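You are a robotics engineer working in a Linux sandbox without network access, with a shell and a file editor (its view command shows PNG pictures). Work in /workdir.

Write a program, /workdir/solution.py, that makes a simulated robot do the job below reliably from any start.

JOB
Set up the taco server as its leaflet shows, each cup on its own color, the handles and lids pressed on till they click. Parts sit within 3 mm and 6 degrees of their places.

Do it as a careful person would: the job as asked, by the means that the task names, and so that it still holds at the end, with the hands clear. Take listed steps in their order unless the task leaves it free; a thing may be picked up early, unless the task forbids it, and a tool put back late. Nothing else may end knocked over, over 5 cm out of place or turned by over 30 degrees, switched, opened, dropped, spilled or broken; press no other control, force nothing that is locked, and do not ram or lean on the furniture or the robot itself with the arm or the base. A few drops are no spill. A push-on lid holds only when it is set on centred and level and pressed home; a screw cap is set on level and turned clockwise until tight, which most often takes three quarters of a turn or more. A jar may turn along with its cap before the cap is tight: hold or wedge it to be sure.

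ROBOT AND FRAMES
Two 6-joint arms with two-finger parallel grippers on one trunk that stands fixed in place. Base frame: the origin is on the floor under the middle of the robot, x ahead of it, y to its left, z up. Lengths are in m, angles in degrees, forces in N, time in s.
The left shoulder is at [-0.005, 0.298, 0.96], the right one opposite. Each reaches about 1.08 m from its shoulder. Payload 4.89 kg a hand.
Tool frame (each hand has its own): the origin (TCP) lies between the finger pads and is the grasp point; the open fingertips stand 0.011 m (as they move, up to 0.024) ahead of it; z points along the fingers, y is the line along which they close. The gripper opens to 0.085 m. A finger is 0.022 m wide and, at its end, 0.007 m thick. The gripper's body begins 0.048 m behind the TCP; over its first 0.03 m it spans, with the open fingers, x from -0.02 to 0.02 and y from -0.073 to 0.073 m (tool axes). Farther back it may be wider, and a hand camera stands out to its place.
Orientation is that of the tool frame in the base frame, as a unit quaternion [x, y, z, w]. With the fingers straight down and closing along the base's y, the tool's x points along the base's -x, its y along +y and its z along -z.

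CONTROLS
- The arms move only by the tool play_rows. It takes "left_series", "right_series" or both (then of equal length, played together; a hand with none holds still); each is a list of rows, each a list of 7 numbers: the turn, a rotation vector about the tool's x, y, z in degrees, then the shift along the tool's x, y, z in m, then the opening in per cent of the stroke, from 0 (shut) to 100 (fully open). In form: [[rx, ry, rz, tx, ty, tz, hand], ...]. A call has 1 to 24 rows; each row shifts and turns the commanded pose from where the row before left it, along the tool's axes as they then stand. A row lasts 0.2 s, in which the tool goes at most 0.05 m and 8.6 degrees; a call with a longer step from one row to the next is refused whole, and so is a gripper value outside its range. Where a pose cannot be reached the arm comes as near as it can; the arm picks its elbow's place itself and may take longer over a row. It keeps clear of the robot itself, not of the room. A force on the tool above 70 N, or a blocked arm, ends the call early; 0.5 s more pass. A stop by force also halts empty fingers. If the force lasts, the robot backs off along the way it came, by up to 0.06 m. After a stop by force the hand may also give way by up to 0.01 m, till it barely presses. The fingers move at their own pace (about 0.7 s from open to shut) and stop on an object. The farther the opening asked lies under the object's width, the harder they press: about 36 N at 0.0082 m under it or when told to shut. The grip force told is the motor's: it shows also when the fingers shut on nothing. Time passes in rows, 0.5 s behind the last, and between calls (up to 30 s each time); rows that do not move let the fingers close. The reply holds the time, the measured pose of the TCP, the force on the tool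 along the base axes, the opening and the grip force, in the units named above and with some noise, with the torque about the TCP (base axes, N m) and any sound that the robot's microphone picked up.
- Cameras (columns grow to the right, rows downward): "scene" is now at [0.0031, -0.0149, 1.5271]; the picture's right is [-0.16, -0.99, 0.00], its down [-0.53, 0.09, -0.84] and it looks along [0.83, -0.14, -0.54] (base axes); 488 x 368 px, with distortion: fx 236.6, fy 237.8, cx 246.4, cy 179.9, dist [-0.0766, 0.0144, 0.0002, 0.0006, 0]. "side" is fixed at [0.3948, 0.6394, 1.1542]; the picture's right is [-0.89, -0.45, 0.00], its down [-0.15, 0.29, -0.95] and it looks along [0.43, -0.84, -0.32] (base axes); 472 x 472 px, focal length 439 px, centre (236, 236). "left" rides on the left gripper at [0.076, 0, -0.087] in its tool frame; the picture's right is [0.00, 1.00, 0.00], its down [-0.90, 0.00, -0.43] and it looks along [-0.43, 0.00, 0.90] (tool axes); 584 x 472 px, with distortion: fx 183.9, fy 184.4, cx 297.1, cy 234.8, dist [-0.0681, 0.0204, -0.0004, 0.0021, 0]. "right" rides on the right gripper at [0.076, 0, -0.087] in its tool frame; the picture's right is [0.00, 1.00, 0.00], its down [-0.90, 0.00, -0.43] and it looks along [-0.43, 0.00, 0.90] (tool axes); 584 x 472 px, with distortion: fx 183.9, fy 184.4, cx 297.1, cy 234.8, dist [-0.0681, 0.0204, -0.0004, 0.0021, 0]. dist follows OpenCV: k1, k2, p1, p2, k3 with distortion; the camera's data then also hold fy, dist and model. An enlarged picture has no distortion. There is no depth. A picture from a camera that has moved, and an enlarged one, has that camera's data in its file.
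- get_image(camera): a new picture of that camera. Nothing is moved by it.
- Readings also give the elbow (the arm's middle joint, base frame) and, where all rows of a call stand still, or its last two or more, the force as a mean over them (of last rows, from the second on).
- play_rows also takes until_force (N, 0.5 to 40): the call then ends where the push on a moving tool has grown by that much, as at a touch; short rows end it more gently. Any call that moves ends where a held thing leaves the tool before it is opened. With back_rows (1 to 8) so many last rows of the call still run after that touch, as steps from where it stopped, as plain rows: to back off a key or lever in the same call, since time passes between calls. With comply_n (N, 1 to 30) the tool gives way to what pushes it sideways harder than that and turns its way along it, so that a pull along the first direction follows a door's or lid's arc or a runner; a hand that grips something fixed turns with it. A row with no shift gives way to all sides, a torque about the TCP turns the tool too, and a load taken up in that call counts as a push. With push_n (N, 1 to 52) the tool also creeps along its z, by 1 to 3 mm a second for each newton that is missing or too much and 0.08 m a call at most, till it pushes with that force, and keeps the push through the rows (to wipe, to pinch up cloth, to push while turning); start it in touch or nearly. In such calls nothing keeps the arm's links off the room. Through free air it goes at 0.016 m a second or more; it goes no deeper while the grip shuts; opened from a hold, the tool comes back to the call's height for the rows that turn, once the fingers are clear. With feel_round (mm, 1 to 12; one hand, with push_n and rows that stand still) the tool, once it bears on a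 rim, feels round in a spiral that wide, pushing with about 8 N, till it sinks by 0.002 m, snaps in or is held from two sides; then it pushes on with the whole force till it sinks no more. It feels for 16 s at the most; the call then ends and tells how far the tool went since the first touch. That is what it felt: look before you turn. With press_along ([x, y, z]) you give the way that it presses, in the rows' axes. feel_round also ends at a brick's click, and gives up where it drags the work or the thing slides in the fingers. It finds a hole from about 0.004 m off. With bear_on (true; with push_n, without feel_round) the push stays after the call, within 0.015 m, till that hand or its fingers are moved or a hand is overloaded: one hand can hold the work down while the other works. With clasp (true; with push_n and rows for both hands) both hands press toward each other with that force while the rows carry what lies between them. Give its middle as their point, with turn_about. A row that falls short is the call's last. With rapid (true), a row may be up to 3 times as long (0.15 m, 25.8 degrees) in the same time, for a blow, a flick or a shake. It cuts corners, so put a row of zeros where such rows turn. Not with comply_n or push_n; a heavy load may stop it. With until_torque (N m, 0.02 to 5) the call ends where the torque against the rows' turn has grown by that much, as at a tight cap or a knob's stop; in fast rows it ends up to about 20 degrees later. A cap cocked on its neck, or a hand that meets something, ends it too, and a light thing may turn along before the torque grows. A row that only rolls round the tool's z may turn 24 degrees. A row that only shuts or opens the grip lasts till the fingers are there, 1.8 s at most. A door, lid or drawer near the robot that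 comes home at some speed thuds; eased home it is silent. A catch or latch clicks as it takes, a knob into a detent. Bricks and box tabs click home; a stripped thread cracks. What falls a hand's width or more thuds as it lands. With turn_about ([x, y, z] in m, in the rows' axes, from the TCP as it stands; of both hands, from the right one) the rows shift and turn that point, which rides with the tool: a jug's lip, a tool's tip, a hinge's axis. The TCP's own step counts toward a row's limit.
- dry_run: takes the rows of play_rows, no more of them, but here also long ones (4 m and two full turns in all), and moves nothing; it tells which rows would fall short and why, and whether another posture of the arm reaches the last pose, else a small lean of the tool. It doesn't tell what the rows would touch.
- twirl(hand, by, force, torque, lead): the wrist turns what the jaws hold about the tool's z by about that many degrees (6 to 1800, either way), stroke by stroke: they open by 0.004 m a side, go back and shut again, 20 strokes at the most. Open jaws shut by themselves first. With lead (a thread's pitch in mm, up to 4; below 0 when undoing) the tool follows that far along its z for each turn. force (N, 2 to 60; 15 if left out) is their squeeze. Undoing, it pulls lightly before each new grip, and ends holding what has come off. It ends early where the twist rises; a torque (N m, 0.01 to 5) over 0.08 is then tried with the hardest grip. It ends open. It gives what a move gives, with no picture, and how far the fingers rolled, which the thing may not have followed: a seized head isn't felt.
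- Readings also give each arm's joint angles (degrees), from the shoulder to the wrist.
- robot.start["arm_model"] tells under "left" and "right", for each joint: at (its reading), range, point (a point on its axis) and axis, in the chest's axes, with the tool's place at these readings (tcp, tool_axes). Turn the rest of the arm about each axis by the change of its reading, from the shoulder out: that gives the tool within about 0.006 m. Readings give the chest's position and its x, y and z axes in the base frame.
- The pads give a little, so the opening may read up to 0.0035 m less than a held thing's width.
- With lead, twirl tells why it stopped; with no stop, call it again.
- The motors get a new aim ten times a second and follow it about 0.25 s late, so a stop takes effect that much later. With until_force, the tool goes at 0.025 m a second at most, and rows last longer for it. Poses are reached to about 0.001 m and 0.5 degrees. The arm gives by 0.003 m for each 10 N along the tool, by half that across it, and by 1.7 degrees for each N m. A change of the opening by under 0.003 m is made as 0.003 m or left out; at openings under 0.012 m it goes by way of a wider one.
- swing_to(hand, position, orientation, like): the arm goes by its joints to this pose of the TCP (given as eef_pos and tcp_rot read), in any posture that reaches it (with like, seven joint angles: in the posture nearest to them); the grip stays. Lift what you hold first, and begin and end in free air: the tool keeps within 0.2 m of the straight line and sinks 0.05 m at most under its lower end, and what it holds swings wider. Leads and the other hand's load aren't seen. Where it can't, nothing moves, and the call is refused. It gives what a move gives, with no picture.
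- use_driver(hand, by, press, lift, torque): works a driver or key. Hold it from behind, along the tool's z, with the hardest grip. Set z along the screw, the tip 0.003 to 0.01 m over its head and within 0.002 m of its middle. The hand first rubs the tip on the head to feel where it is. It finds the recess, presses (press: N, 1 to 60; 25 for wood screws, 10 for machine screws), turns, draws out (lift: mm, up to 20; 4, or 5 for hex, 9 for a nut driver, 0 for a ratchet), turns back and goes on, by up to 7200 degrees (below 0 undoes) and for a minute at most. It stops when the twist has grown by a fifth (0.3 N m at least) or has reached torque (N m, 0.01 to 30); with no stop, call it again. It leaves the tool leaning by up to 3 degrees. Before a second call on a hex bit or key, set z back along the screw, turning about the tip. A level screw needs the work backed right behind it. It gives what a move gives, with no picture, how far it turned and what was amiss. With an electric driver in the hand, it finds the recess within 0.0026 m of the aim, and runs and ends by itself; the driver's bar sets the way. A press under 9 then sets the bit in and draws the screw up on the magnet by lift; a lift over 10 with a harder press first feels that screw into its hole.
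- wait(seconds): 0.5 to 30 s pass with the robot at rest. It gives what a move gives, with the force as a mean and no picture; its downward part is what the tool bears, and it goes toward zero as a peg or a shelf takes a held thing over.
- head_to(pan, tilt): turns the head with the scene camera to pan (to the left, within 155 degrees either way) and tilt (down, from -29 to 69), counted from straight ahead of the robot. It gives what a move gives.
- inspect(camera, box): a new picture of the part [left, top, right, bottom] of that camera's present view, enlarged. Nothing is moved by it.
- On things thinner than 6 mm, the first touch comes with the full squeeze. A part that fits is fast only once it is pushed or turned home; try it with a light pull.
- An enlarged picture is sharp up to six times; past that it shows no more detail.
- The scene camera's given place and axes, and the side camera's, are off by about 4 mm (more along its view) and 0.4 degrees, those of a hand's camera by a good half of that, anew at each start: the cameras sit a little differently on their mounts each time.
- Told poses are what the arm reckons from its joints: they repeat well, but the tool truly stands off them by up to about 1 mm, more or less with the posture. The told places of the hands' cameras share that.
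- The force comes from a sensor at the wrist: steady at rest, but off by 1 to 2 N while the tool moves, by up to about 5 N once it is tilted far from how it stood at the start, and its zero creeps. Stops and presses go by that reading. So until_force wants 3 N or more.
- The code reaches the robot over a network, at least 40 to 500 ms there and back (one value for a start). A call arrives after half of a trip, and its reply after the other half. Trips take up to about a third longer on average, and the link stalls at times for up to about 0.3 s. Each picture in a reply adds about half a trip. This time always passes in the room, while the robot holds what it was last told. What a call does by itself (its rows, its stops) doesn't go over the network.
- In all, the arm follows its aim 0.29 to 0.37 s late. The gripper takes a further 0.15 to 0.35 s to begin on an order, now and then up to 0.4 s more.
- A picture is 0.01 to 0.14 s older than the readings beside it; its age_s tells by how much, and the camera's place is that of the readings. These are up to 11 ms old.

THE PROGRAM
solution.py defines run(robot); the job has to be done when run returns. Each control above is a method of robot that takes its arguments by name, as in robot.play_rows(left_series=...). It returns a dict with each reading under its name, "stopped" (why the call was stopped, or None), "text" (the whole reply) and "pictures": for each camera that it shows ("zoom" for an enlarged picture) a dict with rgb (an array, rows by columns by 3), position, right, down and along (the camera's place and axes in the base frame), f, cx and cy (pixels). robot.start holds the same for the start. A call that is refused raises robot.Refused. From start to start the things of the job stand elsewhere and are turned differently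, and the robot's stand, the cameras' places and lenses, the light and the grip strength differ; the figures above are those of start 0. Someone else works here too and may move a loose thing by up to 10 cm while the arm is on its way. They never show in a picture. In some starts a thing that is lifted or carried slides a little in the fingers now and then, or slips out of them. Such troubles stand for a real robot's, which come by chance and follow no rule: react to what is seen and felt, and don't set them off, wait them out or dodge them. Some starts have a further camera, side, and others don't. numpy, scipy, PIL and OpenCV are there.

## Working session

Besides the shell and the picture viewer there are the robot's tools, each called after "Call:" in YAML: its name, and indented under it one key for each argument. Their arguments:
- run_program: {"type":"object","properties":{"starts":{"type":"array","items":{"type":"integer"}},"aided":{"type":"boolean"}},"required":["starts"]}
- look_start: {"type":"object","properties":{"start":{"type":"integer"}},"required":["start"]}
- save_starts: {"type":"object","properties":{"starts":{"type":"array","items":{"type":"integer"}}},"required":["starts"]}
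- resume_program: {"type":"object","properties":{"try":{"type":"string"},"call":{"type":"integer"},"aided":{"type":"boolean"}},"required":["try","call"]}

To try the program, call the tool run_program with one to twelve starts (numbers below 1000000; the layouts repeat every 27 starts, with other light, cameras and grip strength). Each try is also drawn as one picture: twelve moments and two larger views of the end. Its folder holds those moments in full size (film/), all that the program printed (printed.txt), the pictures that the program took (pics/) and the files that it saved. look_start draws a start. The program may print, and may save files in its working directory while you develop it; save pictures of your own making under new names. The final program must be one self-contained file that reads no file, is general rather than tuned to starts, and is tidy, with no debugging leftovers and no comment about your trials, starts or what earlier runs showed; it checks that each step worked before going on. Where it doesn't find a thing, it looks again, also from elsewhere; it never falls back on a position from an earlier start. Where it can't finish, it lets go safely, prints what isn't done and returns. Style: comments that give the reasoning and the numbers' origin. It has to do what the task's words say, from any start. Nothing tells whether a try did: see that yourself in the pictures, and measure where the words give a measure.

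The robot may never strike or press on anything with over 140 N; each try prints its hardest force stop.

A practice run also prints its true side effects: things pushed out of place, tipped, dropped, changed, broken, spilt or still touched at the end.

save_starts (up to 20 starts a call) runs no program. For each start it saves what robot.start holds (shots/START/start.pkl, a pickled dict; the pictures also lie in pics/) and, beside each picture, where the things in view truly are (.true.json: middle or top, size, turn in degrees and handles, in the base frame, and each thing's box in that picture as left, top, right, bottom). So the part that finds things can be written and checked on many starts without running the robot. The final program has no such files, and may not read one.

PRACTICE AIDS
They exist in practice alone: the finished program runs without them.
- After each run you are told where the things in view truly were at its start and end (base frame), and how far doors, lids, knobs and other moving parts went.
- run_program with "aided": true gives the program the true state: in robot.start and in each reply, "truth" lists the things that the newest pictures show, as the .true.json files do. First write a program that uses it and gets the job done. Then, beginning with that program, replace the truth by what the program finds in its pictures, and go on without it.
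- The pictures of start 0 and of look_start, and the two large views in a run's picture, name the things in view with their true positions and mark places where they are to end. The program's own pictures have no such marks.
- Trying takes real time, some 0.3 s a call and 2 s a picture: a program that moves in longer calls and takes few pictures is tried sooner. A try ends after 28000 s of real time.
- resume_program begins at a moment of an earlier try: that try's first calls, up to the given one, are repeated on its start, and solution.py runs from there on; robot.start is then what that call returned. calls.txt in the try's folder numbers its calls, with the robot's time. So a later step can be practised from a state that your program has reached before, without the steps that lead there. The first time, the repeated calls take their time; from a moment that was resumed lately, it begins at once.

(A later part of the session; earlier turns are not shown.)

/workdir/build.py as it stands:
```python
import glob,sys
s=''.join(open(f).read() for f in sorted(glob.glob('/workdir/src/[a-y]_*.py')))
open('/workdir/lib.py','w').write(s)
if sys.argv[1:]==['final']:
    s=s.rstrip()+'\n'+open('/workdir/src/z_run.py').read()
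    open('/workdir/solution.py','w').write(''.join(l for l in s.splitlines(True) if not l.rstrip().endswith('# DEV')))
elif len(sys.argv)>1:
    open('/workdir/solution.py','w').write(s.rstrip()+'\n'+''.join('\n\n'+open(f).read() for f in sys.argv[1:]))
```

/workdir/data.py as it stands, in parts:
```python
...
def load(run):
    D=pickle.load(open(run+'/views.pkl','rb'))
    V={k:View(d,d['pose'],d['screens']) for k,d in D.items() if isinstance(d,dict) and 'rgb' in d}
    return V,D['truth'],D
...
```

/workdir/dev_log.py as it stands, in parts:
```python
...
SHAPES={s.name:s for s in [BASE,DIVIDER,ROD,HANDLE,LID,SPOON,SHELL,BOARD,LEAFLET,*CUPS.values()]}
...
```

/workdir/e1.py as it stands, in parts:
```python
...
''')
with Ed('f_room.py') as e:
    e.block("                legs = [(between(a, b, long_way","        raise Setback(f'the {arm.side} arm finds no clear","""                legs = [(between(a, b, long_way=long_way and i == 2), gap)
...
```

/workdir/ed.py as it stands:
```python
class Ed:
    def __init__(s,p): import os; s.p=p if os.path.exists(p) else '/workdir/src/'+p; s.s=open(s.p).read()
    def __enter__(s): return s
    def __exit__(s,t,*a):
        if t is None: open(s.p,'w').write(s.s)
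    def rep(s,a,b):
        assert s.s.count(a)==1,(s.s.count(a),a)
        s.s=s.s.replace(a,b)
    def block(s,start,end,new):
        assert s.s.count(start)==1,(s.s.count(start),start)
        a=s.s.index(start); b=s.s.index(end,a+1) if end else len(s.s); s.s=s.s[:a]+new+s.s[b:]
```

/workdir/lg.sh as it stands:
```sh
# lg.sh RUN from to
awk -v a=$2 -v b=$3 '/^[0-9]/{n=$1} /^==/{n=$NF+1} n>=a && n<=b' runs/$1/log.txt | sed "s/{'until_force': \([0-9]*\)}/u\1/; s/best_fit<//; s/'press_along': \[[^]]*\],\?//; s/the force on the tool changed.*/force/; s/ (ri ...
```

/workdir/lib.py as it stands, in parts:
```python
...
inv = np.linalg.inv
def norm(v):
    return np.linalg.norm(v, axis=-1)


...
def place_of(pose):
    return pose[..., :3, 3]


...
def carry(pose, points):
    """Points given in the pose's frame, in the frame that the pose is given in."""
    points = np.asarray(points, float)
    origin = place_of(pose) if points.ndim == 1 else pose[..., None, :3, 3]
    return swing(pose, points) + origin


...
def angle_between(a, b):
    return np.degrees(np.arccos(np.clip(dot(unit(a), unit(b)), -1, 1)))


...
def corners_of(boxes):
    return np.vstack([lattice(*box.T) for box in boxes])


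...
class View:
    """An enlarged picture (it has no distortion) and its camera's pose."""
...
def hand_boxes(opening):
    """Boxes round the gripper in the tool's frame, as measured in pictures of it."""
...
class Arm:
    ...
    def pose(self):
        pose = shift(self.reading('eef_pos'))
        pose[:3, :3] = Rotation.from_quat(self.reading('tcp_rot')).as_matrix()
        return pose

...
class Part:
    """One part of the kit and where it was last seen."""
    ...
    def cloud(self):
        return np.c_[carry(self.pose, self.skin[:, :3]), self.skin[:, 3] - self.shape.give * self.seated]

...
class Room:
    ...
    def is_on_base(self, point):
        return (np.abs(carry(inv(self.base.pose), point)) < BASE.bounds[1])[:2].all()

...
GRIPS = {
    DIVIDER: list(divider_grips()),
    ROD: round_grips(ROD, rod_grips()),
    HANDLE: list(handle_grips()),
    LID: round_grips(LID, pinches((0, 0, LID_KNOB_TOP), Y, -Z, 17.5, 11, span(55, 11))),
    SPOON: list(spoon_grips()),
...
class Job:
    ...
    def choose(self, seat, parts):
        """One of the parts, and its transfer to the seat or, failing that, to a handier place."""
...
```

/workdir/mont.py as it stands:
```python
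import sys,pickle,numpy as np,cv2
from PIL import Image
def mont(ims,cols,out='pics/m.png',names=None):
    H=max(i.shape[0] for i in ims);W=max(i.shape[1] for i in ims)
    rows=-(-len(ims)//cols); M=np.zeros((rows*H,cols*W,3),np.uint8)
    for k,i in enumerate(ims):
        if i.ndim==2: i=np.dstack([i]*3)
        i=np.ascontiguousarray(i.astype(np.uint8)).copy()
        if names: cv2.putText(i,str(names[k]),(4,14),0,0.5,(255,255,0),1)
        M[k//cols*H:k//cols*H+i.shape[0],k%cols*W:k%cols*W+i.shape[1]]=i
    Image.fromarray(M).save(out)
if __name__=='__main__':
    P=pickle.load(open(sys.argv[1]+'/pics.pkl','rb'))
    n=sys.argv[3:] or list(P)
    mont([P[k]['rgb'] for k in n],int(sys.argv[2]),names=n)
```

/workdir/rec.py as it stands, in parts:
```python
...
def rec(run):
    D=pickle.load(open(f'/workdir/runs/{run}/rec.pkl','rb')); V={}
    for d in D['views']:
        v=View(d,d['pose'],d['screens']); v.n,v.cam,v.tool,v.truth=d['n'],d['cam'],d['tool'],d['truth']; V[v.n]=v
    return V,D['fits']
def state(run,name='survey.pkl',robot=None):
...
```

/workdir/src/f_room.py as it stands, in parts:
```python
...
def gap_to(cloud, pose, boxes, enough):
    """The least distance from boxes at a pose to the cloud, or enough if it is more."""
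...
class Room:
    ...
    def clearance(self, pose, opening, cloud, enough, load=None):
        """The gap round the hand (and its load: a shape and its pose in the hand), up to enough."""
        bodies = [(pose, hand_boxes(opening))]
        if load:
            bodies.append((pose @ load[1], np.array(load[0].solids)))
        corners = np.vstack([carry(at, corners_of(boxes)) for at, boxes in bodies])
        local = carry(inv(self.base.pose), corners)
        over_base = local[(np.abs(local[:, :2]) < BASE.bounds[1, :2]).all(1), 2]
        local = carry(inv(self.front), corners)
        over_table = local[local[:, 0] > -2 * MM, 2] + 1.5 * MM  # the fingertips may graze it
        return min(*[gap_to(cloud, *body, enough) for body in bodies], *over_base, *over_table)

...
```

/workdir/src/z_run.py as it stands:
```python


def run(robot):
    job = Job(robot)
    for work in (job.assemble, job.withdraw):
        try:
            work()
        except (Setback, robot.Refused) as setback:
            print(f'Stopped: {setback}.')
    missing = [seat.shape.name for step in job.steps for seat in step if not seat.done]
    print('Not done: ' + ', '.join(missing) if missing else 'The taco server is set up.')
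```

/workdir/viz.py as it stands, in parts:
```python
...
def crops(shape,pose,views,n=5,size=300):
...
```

```bash
cd /workdir && cat > t42.py <<'EOF'
from rec import *
ims=[];names=[]
for a in sys.argv[2:]:
    r,i=a.split('.'); run='025_start'+r; i=int(i)
    V={d['n']:d for d in pickle.load(open(f'runs/{run}/rec.pkl','rb'))['views']}
    d=pickle.load(open(f'runs/{run}/drops.pkl','rb'))[i]; P=pickle.load(open(f'runs/{run}/found.pkl','rb'))[i]
    views=[View(V[n],V[n]['pose'],V[n]['screens']) for n in d['views']]
    ims+=crops(SHAPES[d['shape']],P,views[:int(sys.argv[1])],1,240); names+=[a]*int(sys.argv[1])
mont(ims,6,out='pics/m.png',names=names)
EOF
python3 t42.py 2 112.6 39.3 44.2 37.1 39.11 39.13
```

```text
(no output)
```

View /workdir/pics/m.png

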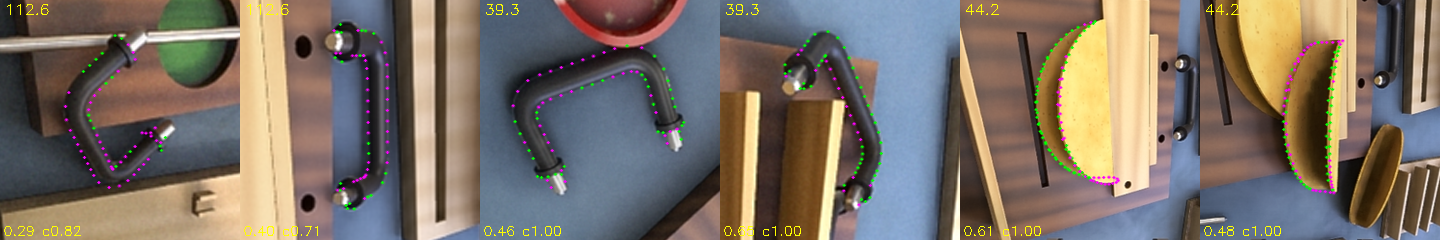

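```bash
cd /workdir && cat > t43.py <<'EOF'
from rec import *
import time
def desc(tr,part,room):
    t=part.pose@tr.grip.pose; g=tr.goal
    where='seat' if room.is_on_base(place_of(g)) else 'edge' if carry(inv(room.front),carry(g,part.shape.middle))[0]<.01 else 'table'
    return '%s%s(%s w%.0f t%.0f>%.0f c%.0f)'%(where,'' if where=='seat' else '%.0f'%angle_between(g[:3,2],Z),tr.arm.side[0],tr.grip.width*1e3,angle_between(t[:3,2],-Z),angle_between((g@tr.grip.pose)[:3,2],-Z),tr.cost)
def setup(r,i):
    run='025_start'+r
    d=pickle.load(open(f'runs/{run}/drops.pkl','rb'))[i]; P=pickle.load(open(f'runs/{run}/found.pkl','rb'))[i]
    job=state(run,'job%d.pkl'%d['n']); room=job.room; sh=SHAPES[d['shape']]; job.failed_grips=[]; job.survey.mirages=[]
    room.clutter=room.clutter[room.clutter[:,3]>0]
    part=Part(sh,P); part.astray=True; room.parts.append(part)
    seat=next(s for st in job.steps for s in st if s.shape is sh and not s.part)
    return job,part,seat
if __name__=='__main__':
  for a in sys.argv[1:]:
    r,*ii=a.split('.')
    for i in map(int,ii) if ii else range(len(pickle.load(open(f'runs/025_start{r}/found.pkl','rb')))):
        job,part,seat=setup(r,i); t=time.time(); out=['%.0f'%angle_between(part.pose[:3,2],Z)]
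        for _ in range(4):
            try: _,tr=job.choose(seat,[part])
            except Lost: out.append('NONE'); break
            out.append(desc(tr,part,job.room)); part.pose=tr.goal
            if out[-1][0]=='s': break
        print(f'{r}.{i}',part.shape.name,*out,'%.0fs'%(time.time()-t),flush=True)
EOF
(timeout 570 python3 -u t43.py 112 39 >o1.txt 2>&1 & timeout 570 python3 -u t43.py 44 37 38 >o2.txt 2>&1; wait); cat o1.txt o2.txt
```

```text
112.0 divider 0 seat(r w6 t0>0 c0) 0s
Traceback (most recent call last):
  File "/workdir/t43.py", line 21, in <module>
    try: _,tr=job.choose(seat,[part])
              ~~~~~~~~~~^^^^^^^^^^^^^
  File "<string>", line 2181, in choose
  File "<string>", line 1919, in staged
  File "<string>", line 1916, in transfers
  File "<string>", line 1915, in <genexpr>
  File "<string>", line 1875, in direct
  File "<string>", line 1836, in opening
  File "<string>", line 1836, in <genexpr>
  File "<string>", line 1832, in clear
  File "<string>", line 1410, in clearance
TypeError: 'numpy.float64' object is not iterable
44.0 tie rod 3 seat(r w6 t3>0 c4) 0s
44.1 handle 148 table94(r w10 t9>45 c117) seat(r w74 t38>57 c67) 9s
44.2 handle 94 table94(r w74 t0>0 c2) seat(r w74 t38>57 c66) 10s
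44.3 red cup 0 seat(r w54 t0>0 c0) 0s
44.4 green cup 0 seat(r w54 t0>0 c0) 0s
44.5 lid 10 seat(r w18 t10>0 c1) 0s
44.6 lid 10 seat(r w18 t3>11 c4) 0s
Traceback (most recent call last):
  File "/workdir/t43.py", line 21, in <module>
    try: _,tr=job.choose(seat,[part])
              ~~~~~~~~~~^^^^^^^^^^^^^
  File "<string>", line 2181, in choose
  File "<string>", line 1919, in staged
  File "<string>", line 1916, in transfers
  File "<string>", line 1915, in <genexpr>
  File "<string>", line 1875, in direct
  File "<string>", line 1834, in opening
  File "<string>", line 1832, in clear
  File "<string>", line 1410, in clearance
TypeError: 'float' object is not iterable
```

```bash
cd /workdir && python3 - <<'EOF'
from ed import Ed
with Ed('f_room.py') as e:
    e.rep("return min(*[gap_to(cloud, *body, enough) for body in bodies], *over_base, *over_table)","return min([*(gap_to(cloud, *body, enough) for body in bodies), *over_base, *over_table])")
EOF
python3 build.py; (timeout 570 python3 -u t43.py 112 39 >o1.txt 2>&1 & timeout 570 python3 -u t43.py 44.7.8.9.10.11.12 37 38 >o2.txt 2>&1; wait); cat o1.txt o2.txt
```

```text
112.0 divider 0 seat(r w6 t0>0 c0) 0s
112.1 divider 89 edge90(r w52 t1>0 c153) seat(r w6 t90>0 c72) 10s
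112.2 divider 0 seat(r w6 t0>0 c0) 0s
112.3 divider 69 edge90(r w42 t21>4 c210) seat(r w6 t90>0 c72) 14s
112.4 tie rod 5 seat(r w6 t46>45 c69) 0s
112.5 handle 97 table94(r w13 t18>30 c108) seat(r w74 t30>64 c49) 14s
112.6 handle 81 seat(r w10 t32>52 c84) 0s
112.7 white cup 0 seat(r w54 t0>0 c0) 0s
112.8 red cup 0 seat(r w54 t0>0 c0) 0s
112.9 green cup 85 seat(r w54 t63>22 c39) 0s
112.10 lid 1 seat(r w18 t22>22 c28) 0s
112.11 lid 51 seat(r w18 t32>22 c19) 0s
112.12 spoon 1 seat(r w4 t1>0 c3) 0s
112.13 spoon 1 seat(r w4 t1>0 c3) 0s
112.14 spoon 1 seat(r w4 t1>0 c3) 0s
112.15 shell 4 seat(r w34 t23>22 c18) 0s
112.16 shell 0 seat(r w34 t0>0 c0) 0s
39.0 divider 15 seat(r w6 t40>38 c106) 0s
39.1 divider 90 edge90(r w52 t0>0 c152) seat(r w6 t90>0 c72) 9s
39.2 tie rod 38 table30(r w4 t0>8 c136) seat(r w6 t2>0 c2) 12s
39.3 handle 119 table94(r w74 t17>7 c6) seat(r w74 t38>57 c56) 10s
39.4 handle 121 table94(r w74 t19>7 c6) seat(r w74 t38>57 c56) 9s
39.5 lid 44 seat(r w18 t33>11 c10) 0s
39.6 lid 1 seat(r w18 t1>0 c0) 0s
39.7 lid 38 seat(r w18 t27>11 c8) 0s
39.8 spoon 5 seat(r w4 t5>0 c3) 0s
39.9 spoon 74 seat(r w8 t48>40 c130) 0s
39.10 spoon 1 seat(r w4 t1>0 c10) 0s
39.11 shell 80 NONE 0s
39.12 shell 45 seat(r w34 t45>0 c12) 0s
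39.13 shell 54 NONE 1s
44.7 spoon 90 edge90(r w22 t40>140 c264) seat(r w4 t90>22 c56) 7s
44.8 spoon 92 table92(r w9 t20>20 c142) seat(r w8 t42>50 c88) 8s
44.9 spoon 17 seat(r w4 t17>0 c5) 0s
44.10 shell 1 seat(r w34 t1>0 c0) 0s
44.11 shell 0 seat(r w34 t0>0 c0) 0s
44.12 shell 0 seat(r w34 t8>7 c2) 0s
37.0 handle 47 seat(r w74 t10>57 c59) 0s
37.1 handle 118 seat(r w10 t61>57 c139) 0s
37.2 spoon 0 seat(r w4 t0>0 c6) 0s
37.3 spoon 90 table90(r w8 t32>0 c157) seat(r w8 t58>32 c143) 12s
37.4 spoon 90 table90(r w8 t32>0 c157) seat(r w8 t58>32 c143) 12s
37.5 shell 27 NONE 0s
37.6 shell 24 seat(r w34 t18>7 c4) 0s
38.0 divider 89 edge90(r w52 t1>0 c152) seat(r w6 t90>0 c72) 10s
38.1 divider 1 seat(r w6 t1>0 c0) 0s
38.2 tie rod 5 table2(r w16 t0>6 c135) seat(r w6 t2>0 c2) 10s
38.3 green cup 19 seat(r w54 t19>0 c2) 0s
38.4 lid 0 seat(r w18 t0>0 c0) 0s
38.5 lid 21 seat(r w18 t21>0 c3) 0s
38.6 spoon 90 table90(r w29 t20>11 c171) seat(r w8 t50>40 c113) 9s
38.7 spoon 48 seat(r w4 t42>8 c14) 0s
38.8 spoon 1 seat(r w4 t1>0 c3) 0s
38.9 shell 0 seat(r w34 t0>0 c0) 0s
38.10 shell 41 seat(r w34 t41>0 c10) 0s
```

```bash
cd /workdir && grep -n "def crops" -A22 viz.py | head -40; sed -i 's/views\[:int(sys.argv\[1\])\],1,240)/views[:int(sys.argv[1])],int(sys.argv[1]),240)/' t42.py; python3 t42.py 1 44.7 44.8 37.3 37.4 38.6 37.5 39.2 38.2 39.9 39.12 37.6 38.10
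```

```text
16:def crops(shape,pose,views,n=5,size=300):
17-    c=carry(pose,shape.middle); out=[]
18-    near=[v for v in views if v.contains(v.pixels(c))]
19-    for v in near[-n:]:
20-        tr=Trace(shape,pose,v,2*MM); h=tr.pull(np.zeros(len(tr.points)),.6*MM)[2]
21-        k=size/(2.8*shape.radius*tr.scale); p=v.pixels(c)
22-        M=np.array([[k,0,size/2-k*p[0]],[0,k,size/2-k*p[1]]])
23-        im=cv2.warpAffine(v.rgb.astype(np.uint8),M,(size,size),flags=cv2.INTER_CUBIC)
24-        for q,a in zip(tr.pixels@M[:,:2].T+M[:,2],h): cv2.circle(im,(int(q[0]*16),int(q[1]*16)),14,(0,255,0) if a>.5 else (255,0,255),-1,cv2.LINE_AA,4)
25-        cv2.putText(im,'%.2f c%.2f'%(h.mean() if len(h) else 0,colour_match(shape,pose[None],[v])[0]),(3,size-5),0,.45,(255,255,0))
26-        out.append(im)
27-    return out+[np.zeros((size,size,3),np.uint8)]*(n-len(out))
```

View /workdir/pics/m.png

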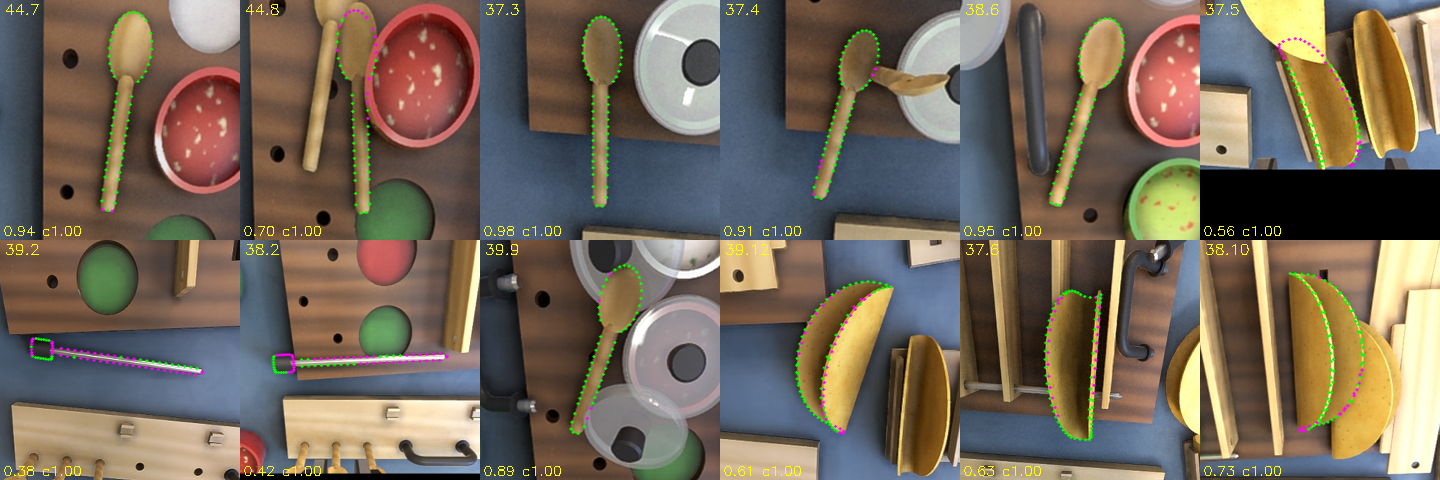

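```bash
cd /workdir && cat > t44.py <<'EOF'
from t43 import *
def why(job,part,tool,w):
    room=job.room; b=hand_boxes(max(w+.003,.012)); c=carry(tool,corners_of(b))
    r={p.shape.name:gap_to(p.cloud(),tool,b,.01) for p in sorted(room.parts,key=lambda p:-norm(p.middle-part.middle)) if p is not part}
    r['clutter']=gap_to(room.clutter,tool,b,.01); r['table']=c[:,2].min()-room.height+.0015
    return ' '.join('%s %.1f'%(k,v*1e3) for k,v in r.items() if v<.0007)
if __name__=='__main__':
  for a in sys.argv[2:]:
    r,i=a.split('.'); job,part,seat=setup(r,int(i)); print(a,part.shape.name,(part.middle-job.room.height*Z).round(3))
    G=sorted(GRIPS[part.shape],key=lambda g:(part.pose@g.pose)[2,2])
    for g in G[:int(sys.argv[1]):2]:
        t=part.pose@g.pose; print('  t%.0f w%.0f'%(angle_between(t[:3,2],-Z),g.width*1e3),why(job,part,t,g.width))
EOF
python3 t44.py 6 44.7 37.3 38.6 39.2 38.2 37.5 39.11 39.13
```

```text
44.7 spoon [ 0.71 -0.44  0.02]
  t41 w8 
  t41 w8 
  t44 w8 base -0.8
37.3 spoon [ 0.82 -0.47  0.02]
  t40 w8 lid -2.8 green cup 0.5
  t41 w8 base -0.6
  t42 w8 lid -6.9 base 0.0 green cup -4.7
38.6 spoon [ 0.78 -0.49  0.02]
  t41 w8 red cup -1.7 handle -8.5
  t41 w8 red cup -2.9 handle 0.1
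  t45 w8 base -1.2 handle -9.3
39.2 tie rod [ 0.86 -0.44  0.  ]
  t3 w6 base -3.2
  t8 w6 base -2.9
  t8 w6 base -2.0
38.2 tie rod [ 0.85 -0.46  0.02]
  t2 w6 base -1.1
  t5 w6 base -2.2
  t10 w6 base -0.6
37.5 shell [ 0.93 -0.1   0.03]
  t19 w34 shell -2.7
  t20 w34 shell -2.7
  t20 w34 shell -2.7
39.11 shell [ 0.73 -0.32  0.03]
  t72 w34 red cup -17.8 divider -9.0 base -19.2 table -8.0
  t72 w34 white cup -4.3 red cup -18.6 divider -8.3 base -17.5 table -8.4
  t72 w34 red cup -19.5 divider -8.5 base -19.2 table -9.4
39.13 shell [ 0.78 -0.29  0.04]
  t45 w34 divider -1.3
  t45 w34 divider -1.4
  t46 w34 divider -3.8
```

```bash
cd /workdir && grep -h -i -E "left the|leaves|slip" runs/02[23]_*/log.txt | cut -c1-260 | head -5; grep -n "does not go" runs/023_start5/log.txt | head -2; bash lg.sh 023_start5 95 135 130 | head -60
```

```text
293 r 20 8.8  [0.7284, -0.4316, 0.8753] F [-0.1, -1.2, 0.4] w 0.0081 0.1 thud stopped in row 10 (right hand): the held thing left the tool; the commanded pose is now the measured one 
!! Trying again: the right arm did not get there: stopped in row 10 (right hand): the held thing left the tool; the commanded pose is now the measured one.
201 r 16 58.0  [0.7776, -0.5922, 0.8728] F [-0.9, -0.3, 0.0] w 0.0493 0.0  stopped in row 5 (right hand): the held thing left the tool; the commanded pose is now the measured one 
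!! Trying again: the right arm did not get there: stopped in row 5 (right hand): the held thing left the tool; the commanded pose is now the measured one.
69 r 16 0.0  [0.7748, -0.2413, 0.8398] F [0.6, 0.1, 0.2] w 0.0 29.1  stopped in row 14 (right hand): the held thing left the tool; the commanded pose is now the measured one 
175:!! Trying again: the divider does not go into its place.
96 r 11 25.8 [.698, -.0907, .8514] F [.0, .0, -.6] w .022 .1 
 fit divider look .93 [48] [ .1 .1 -.1 -.1 0. -0. ]
 fit divider look .93 [48] [ .1 .1 -.1 -.1 0. -0. ]
98 r 4 21.1 [.6979, -.0907, .8515] F [-.3, .1, -.5] w .018 .1 
99 r 4 21.1 u10 [.6982, -.0897, .8007] F [-.6, -.2, .0] w .018 .0 
100 r 1 .0 [.6982, -.0897, .8007] F [-.2, .1, -.1] w .006 37.8 
101 r 5 .0 [.698, -.0899, .8258] F [-.2, .0, -1.1] w .006 37.4 
102 r 10 .0 [.7557, -.2162, .8282] F [.4, -.3, -.2] w .006 37.1 
 fit base views_on_base .57 [89] [ .1 -0. -0. -0. 0. -0. ]
 fit base views_on_base .57 [89] [ .1 -0. -0. -0. 0. -0. ]
 fit base align<views_on_base .64 [157] [ .1 .2 .3 -0. -0. 0. ]
 fit divider sight .42 [22, 63] [-.8 -0. -.1 0. 0. -0. ]
 fit divider sight .66 [22, 63] [-.4 4.5 -5.1 6.9 0. .1]
105 r 2 .0 [.7574, -.2167, .8338] F [-.6, .0, -.9] w .006 36.7 
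 fit base views_on_base .58 [89] [-0. -.1 .1 -0. -0. 0. ]
 fit base views_on_base .58 [89] [-0. -.1 .1 -0. -0. 0. ]
 fit base align<views_on_base .66 [158] [ 0. .3 .3 -0. -0. 0. ]
 fit divider sight .59 [22, 66] [-.3 -0. -.1 .1 0. .1]
 fit divider sight .66 [22, 67] [-.2 -.9 -3.1 -.6 -0. .1]
108 r 2 .0 [.7567, -.217, .8283] F [-2.6, -.1, 3.0] w .006 37.2 
109 r 7 .0 u6 [.7565, -.2172, .827] F [-.6, .2, -.2] w .006 37.0 stopped in row 4: force
110 r 5 .0 {'push_n': 14, 'feel_round': 3} [.7567, -.2193, .8243] F [7.0, .1, 5.0] w .006 37.9 [-.98, -.02, 7.0]
 to go 12.2
111 r 2 .0 [.7539, -.2169, .8303] F [-.3, -.3, -1.0] w .006 37.5 
 fit base views_on_base .56 [88] [ .1 -.2 -0. -0. 0. 0. ]
 fit base views_on_base .56 [88] [ .1 -.2 -0. -0. 0. 0. ]
 fit base align<views_on_base .65 [157] [-0. .3 .3 -0. -0. 0. ]
 fit divider sight .54 [22, 66] [-.1 0. -.1 .1 0. 0. ]
 fit divider sight .60 [22, 67] [-.1 -1.4 -3.6 -1.6 .1 .1]
114 r 2 .0 [.7571, -.2172, .8345] F [-.5, .3, -1.1] w .006 37.4 
 fit base views_on_base .60 [91] [-0. -.1 -0. -0. 0. 0. ]
 fit base views_on_base .60 [91] [-0. -0. -0. -0. 0. 0.]
 fit base align<views_on_base .64 [158] [-0. .4 .4 -0. -0. 0. ]
 fit divider sight .54 [23, 68] [-.4 0. -.1 .1 0. 0. ]
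 fit divider sight .61 [23, 68] [-.4 -1.3 -3.2 -1.4 .1 0. ]
117 r 2 .0 [.7574, -.2187, .8276] F [-.4, .3, -.1] w .006 37.3 
118 r 7 .0 u6 [.7575, -.2179, .8242] F [-.4, .1, .0] w .006 37.7 stopped in row 4: force
119 r 5 .0 {'push_n': 14, 'feel_round': 3} [.7573, -.2178, .8176] F [-1.8, .8, 1.6] w .006 37.3 stopped in row 5: it sank and bear
 to go 5.2
120 r 2 .0 [.7568, -.2175, .834] F [-.5, -.4, -1.4] w .006 36.9 
 fit base views_on_base .59 [90] [-.1 .1 .1 0. -0. 0. ]
 fit base views_on_base .59 [90] [-.1 .1 .1 0. -0. 0. ]
 fit base align<views_on_base .65 [158] [ .1 .2 .3 -0. -0. 0. ]
 fit divider sight .63 [22, 66] [ .1 -0. -.2 .1 .1 .1]
 fit divider sight .74 [22, 67] [ .3 -.8 -2.9 -.5 .1 .1]
123 r 2 .0 [.7559, -.2172, .8277] F [-.6, -.4, -.8] w .006 37.8 
124 r 7 .0 u6 [.7566, -.2172, .8241] F [-.5, -.6, -.5] w .006 37.6 stopped in row 5: force
125 r 5 .0 {'push_n': 14, 'feel_round': 3} [.7574, -.217, .8211] F [-12.0, .7, 7.8] w .006 37.8 [-.9, -.61, 7.1]
 to go 8.5
126 r 2 .0 [.7606, -.2184, .8308] F [-.6, -.3, -1.3] w .006 37.2 
 fit base views_on_base .56 [88] [ 0. -.2 0. -0. 0. -0. ]
 fit base views_on_base .56 [88] [ 0. -.2 0. -0. 0. -0. ]
 fit base align<views_on_base .66 [158] [-0. .3 .3 -0. -0. 0. ]
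 fit divider sight .74 [23, 68] [-.2 -.5 .1 -.1 0. 0. ]
 fit divider sight .80 [23, 68] [-.2 -2.1 -.9 -2.4 0. 0. ]
129 r 2 .0 [.757, -.2171, .835] F [-.4, -.1, -.8] w .006 37.1 
!! Trying again: the divider does not go into its place.
130 r 4 .0 [.757, -.2171, .835] F [-.5, .1, -.9] w .006 37.3 
131 r 10 .0 [.7004, -.0902, .8311] F [-1.2, .0, -.4] w .006 37.5 
132 r 10 .0 u6 [.7007, -.0899, .815] F [-1.5, -.5, 1.5] w .006 37.6 stopped in row 8: force
```

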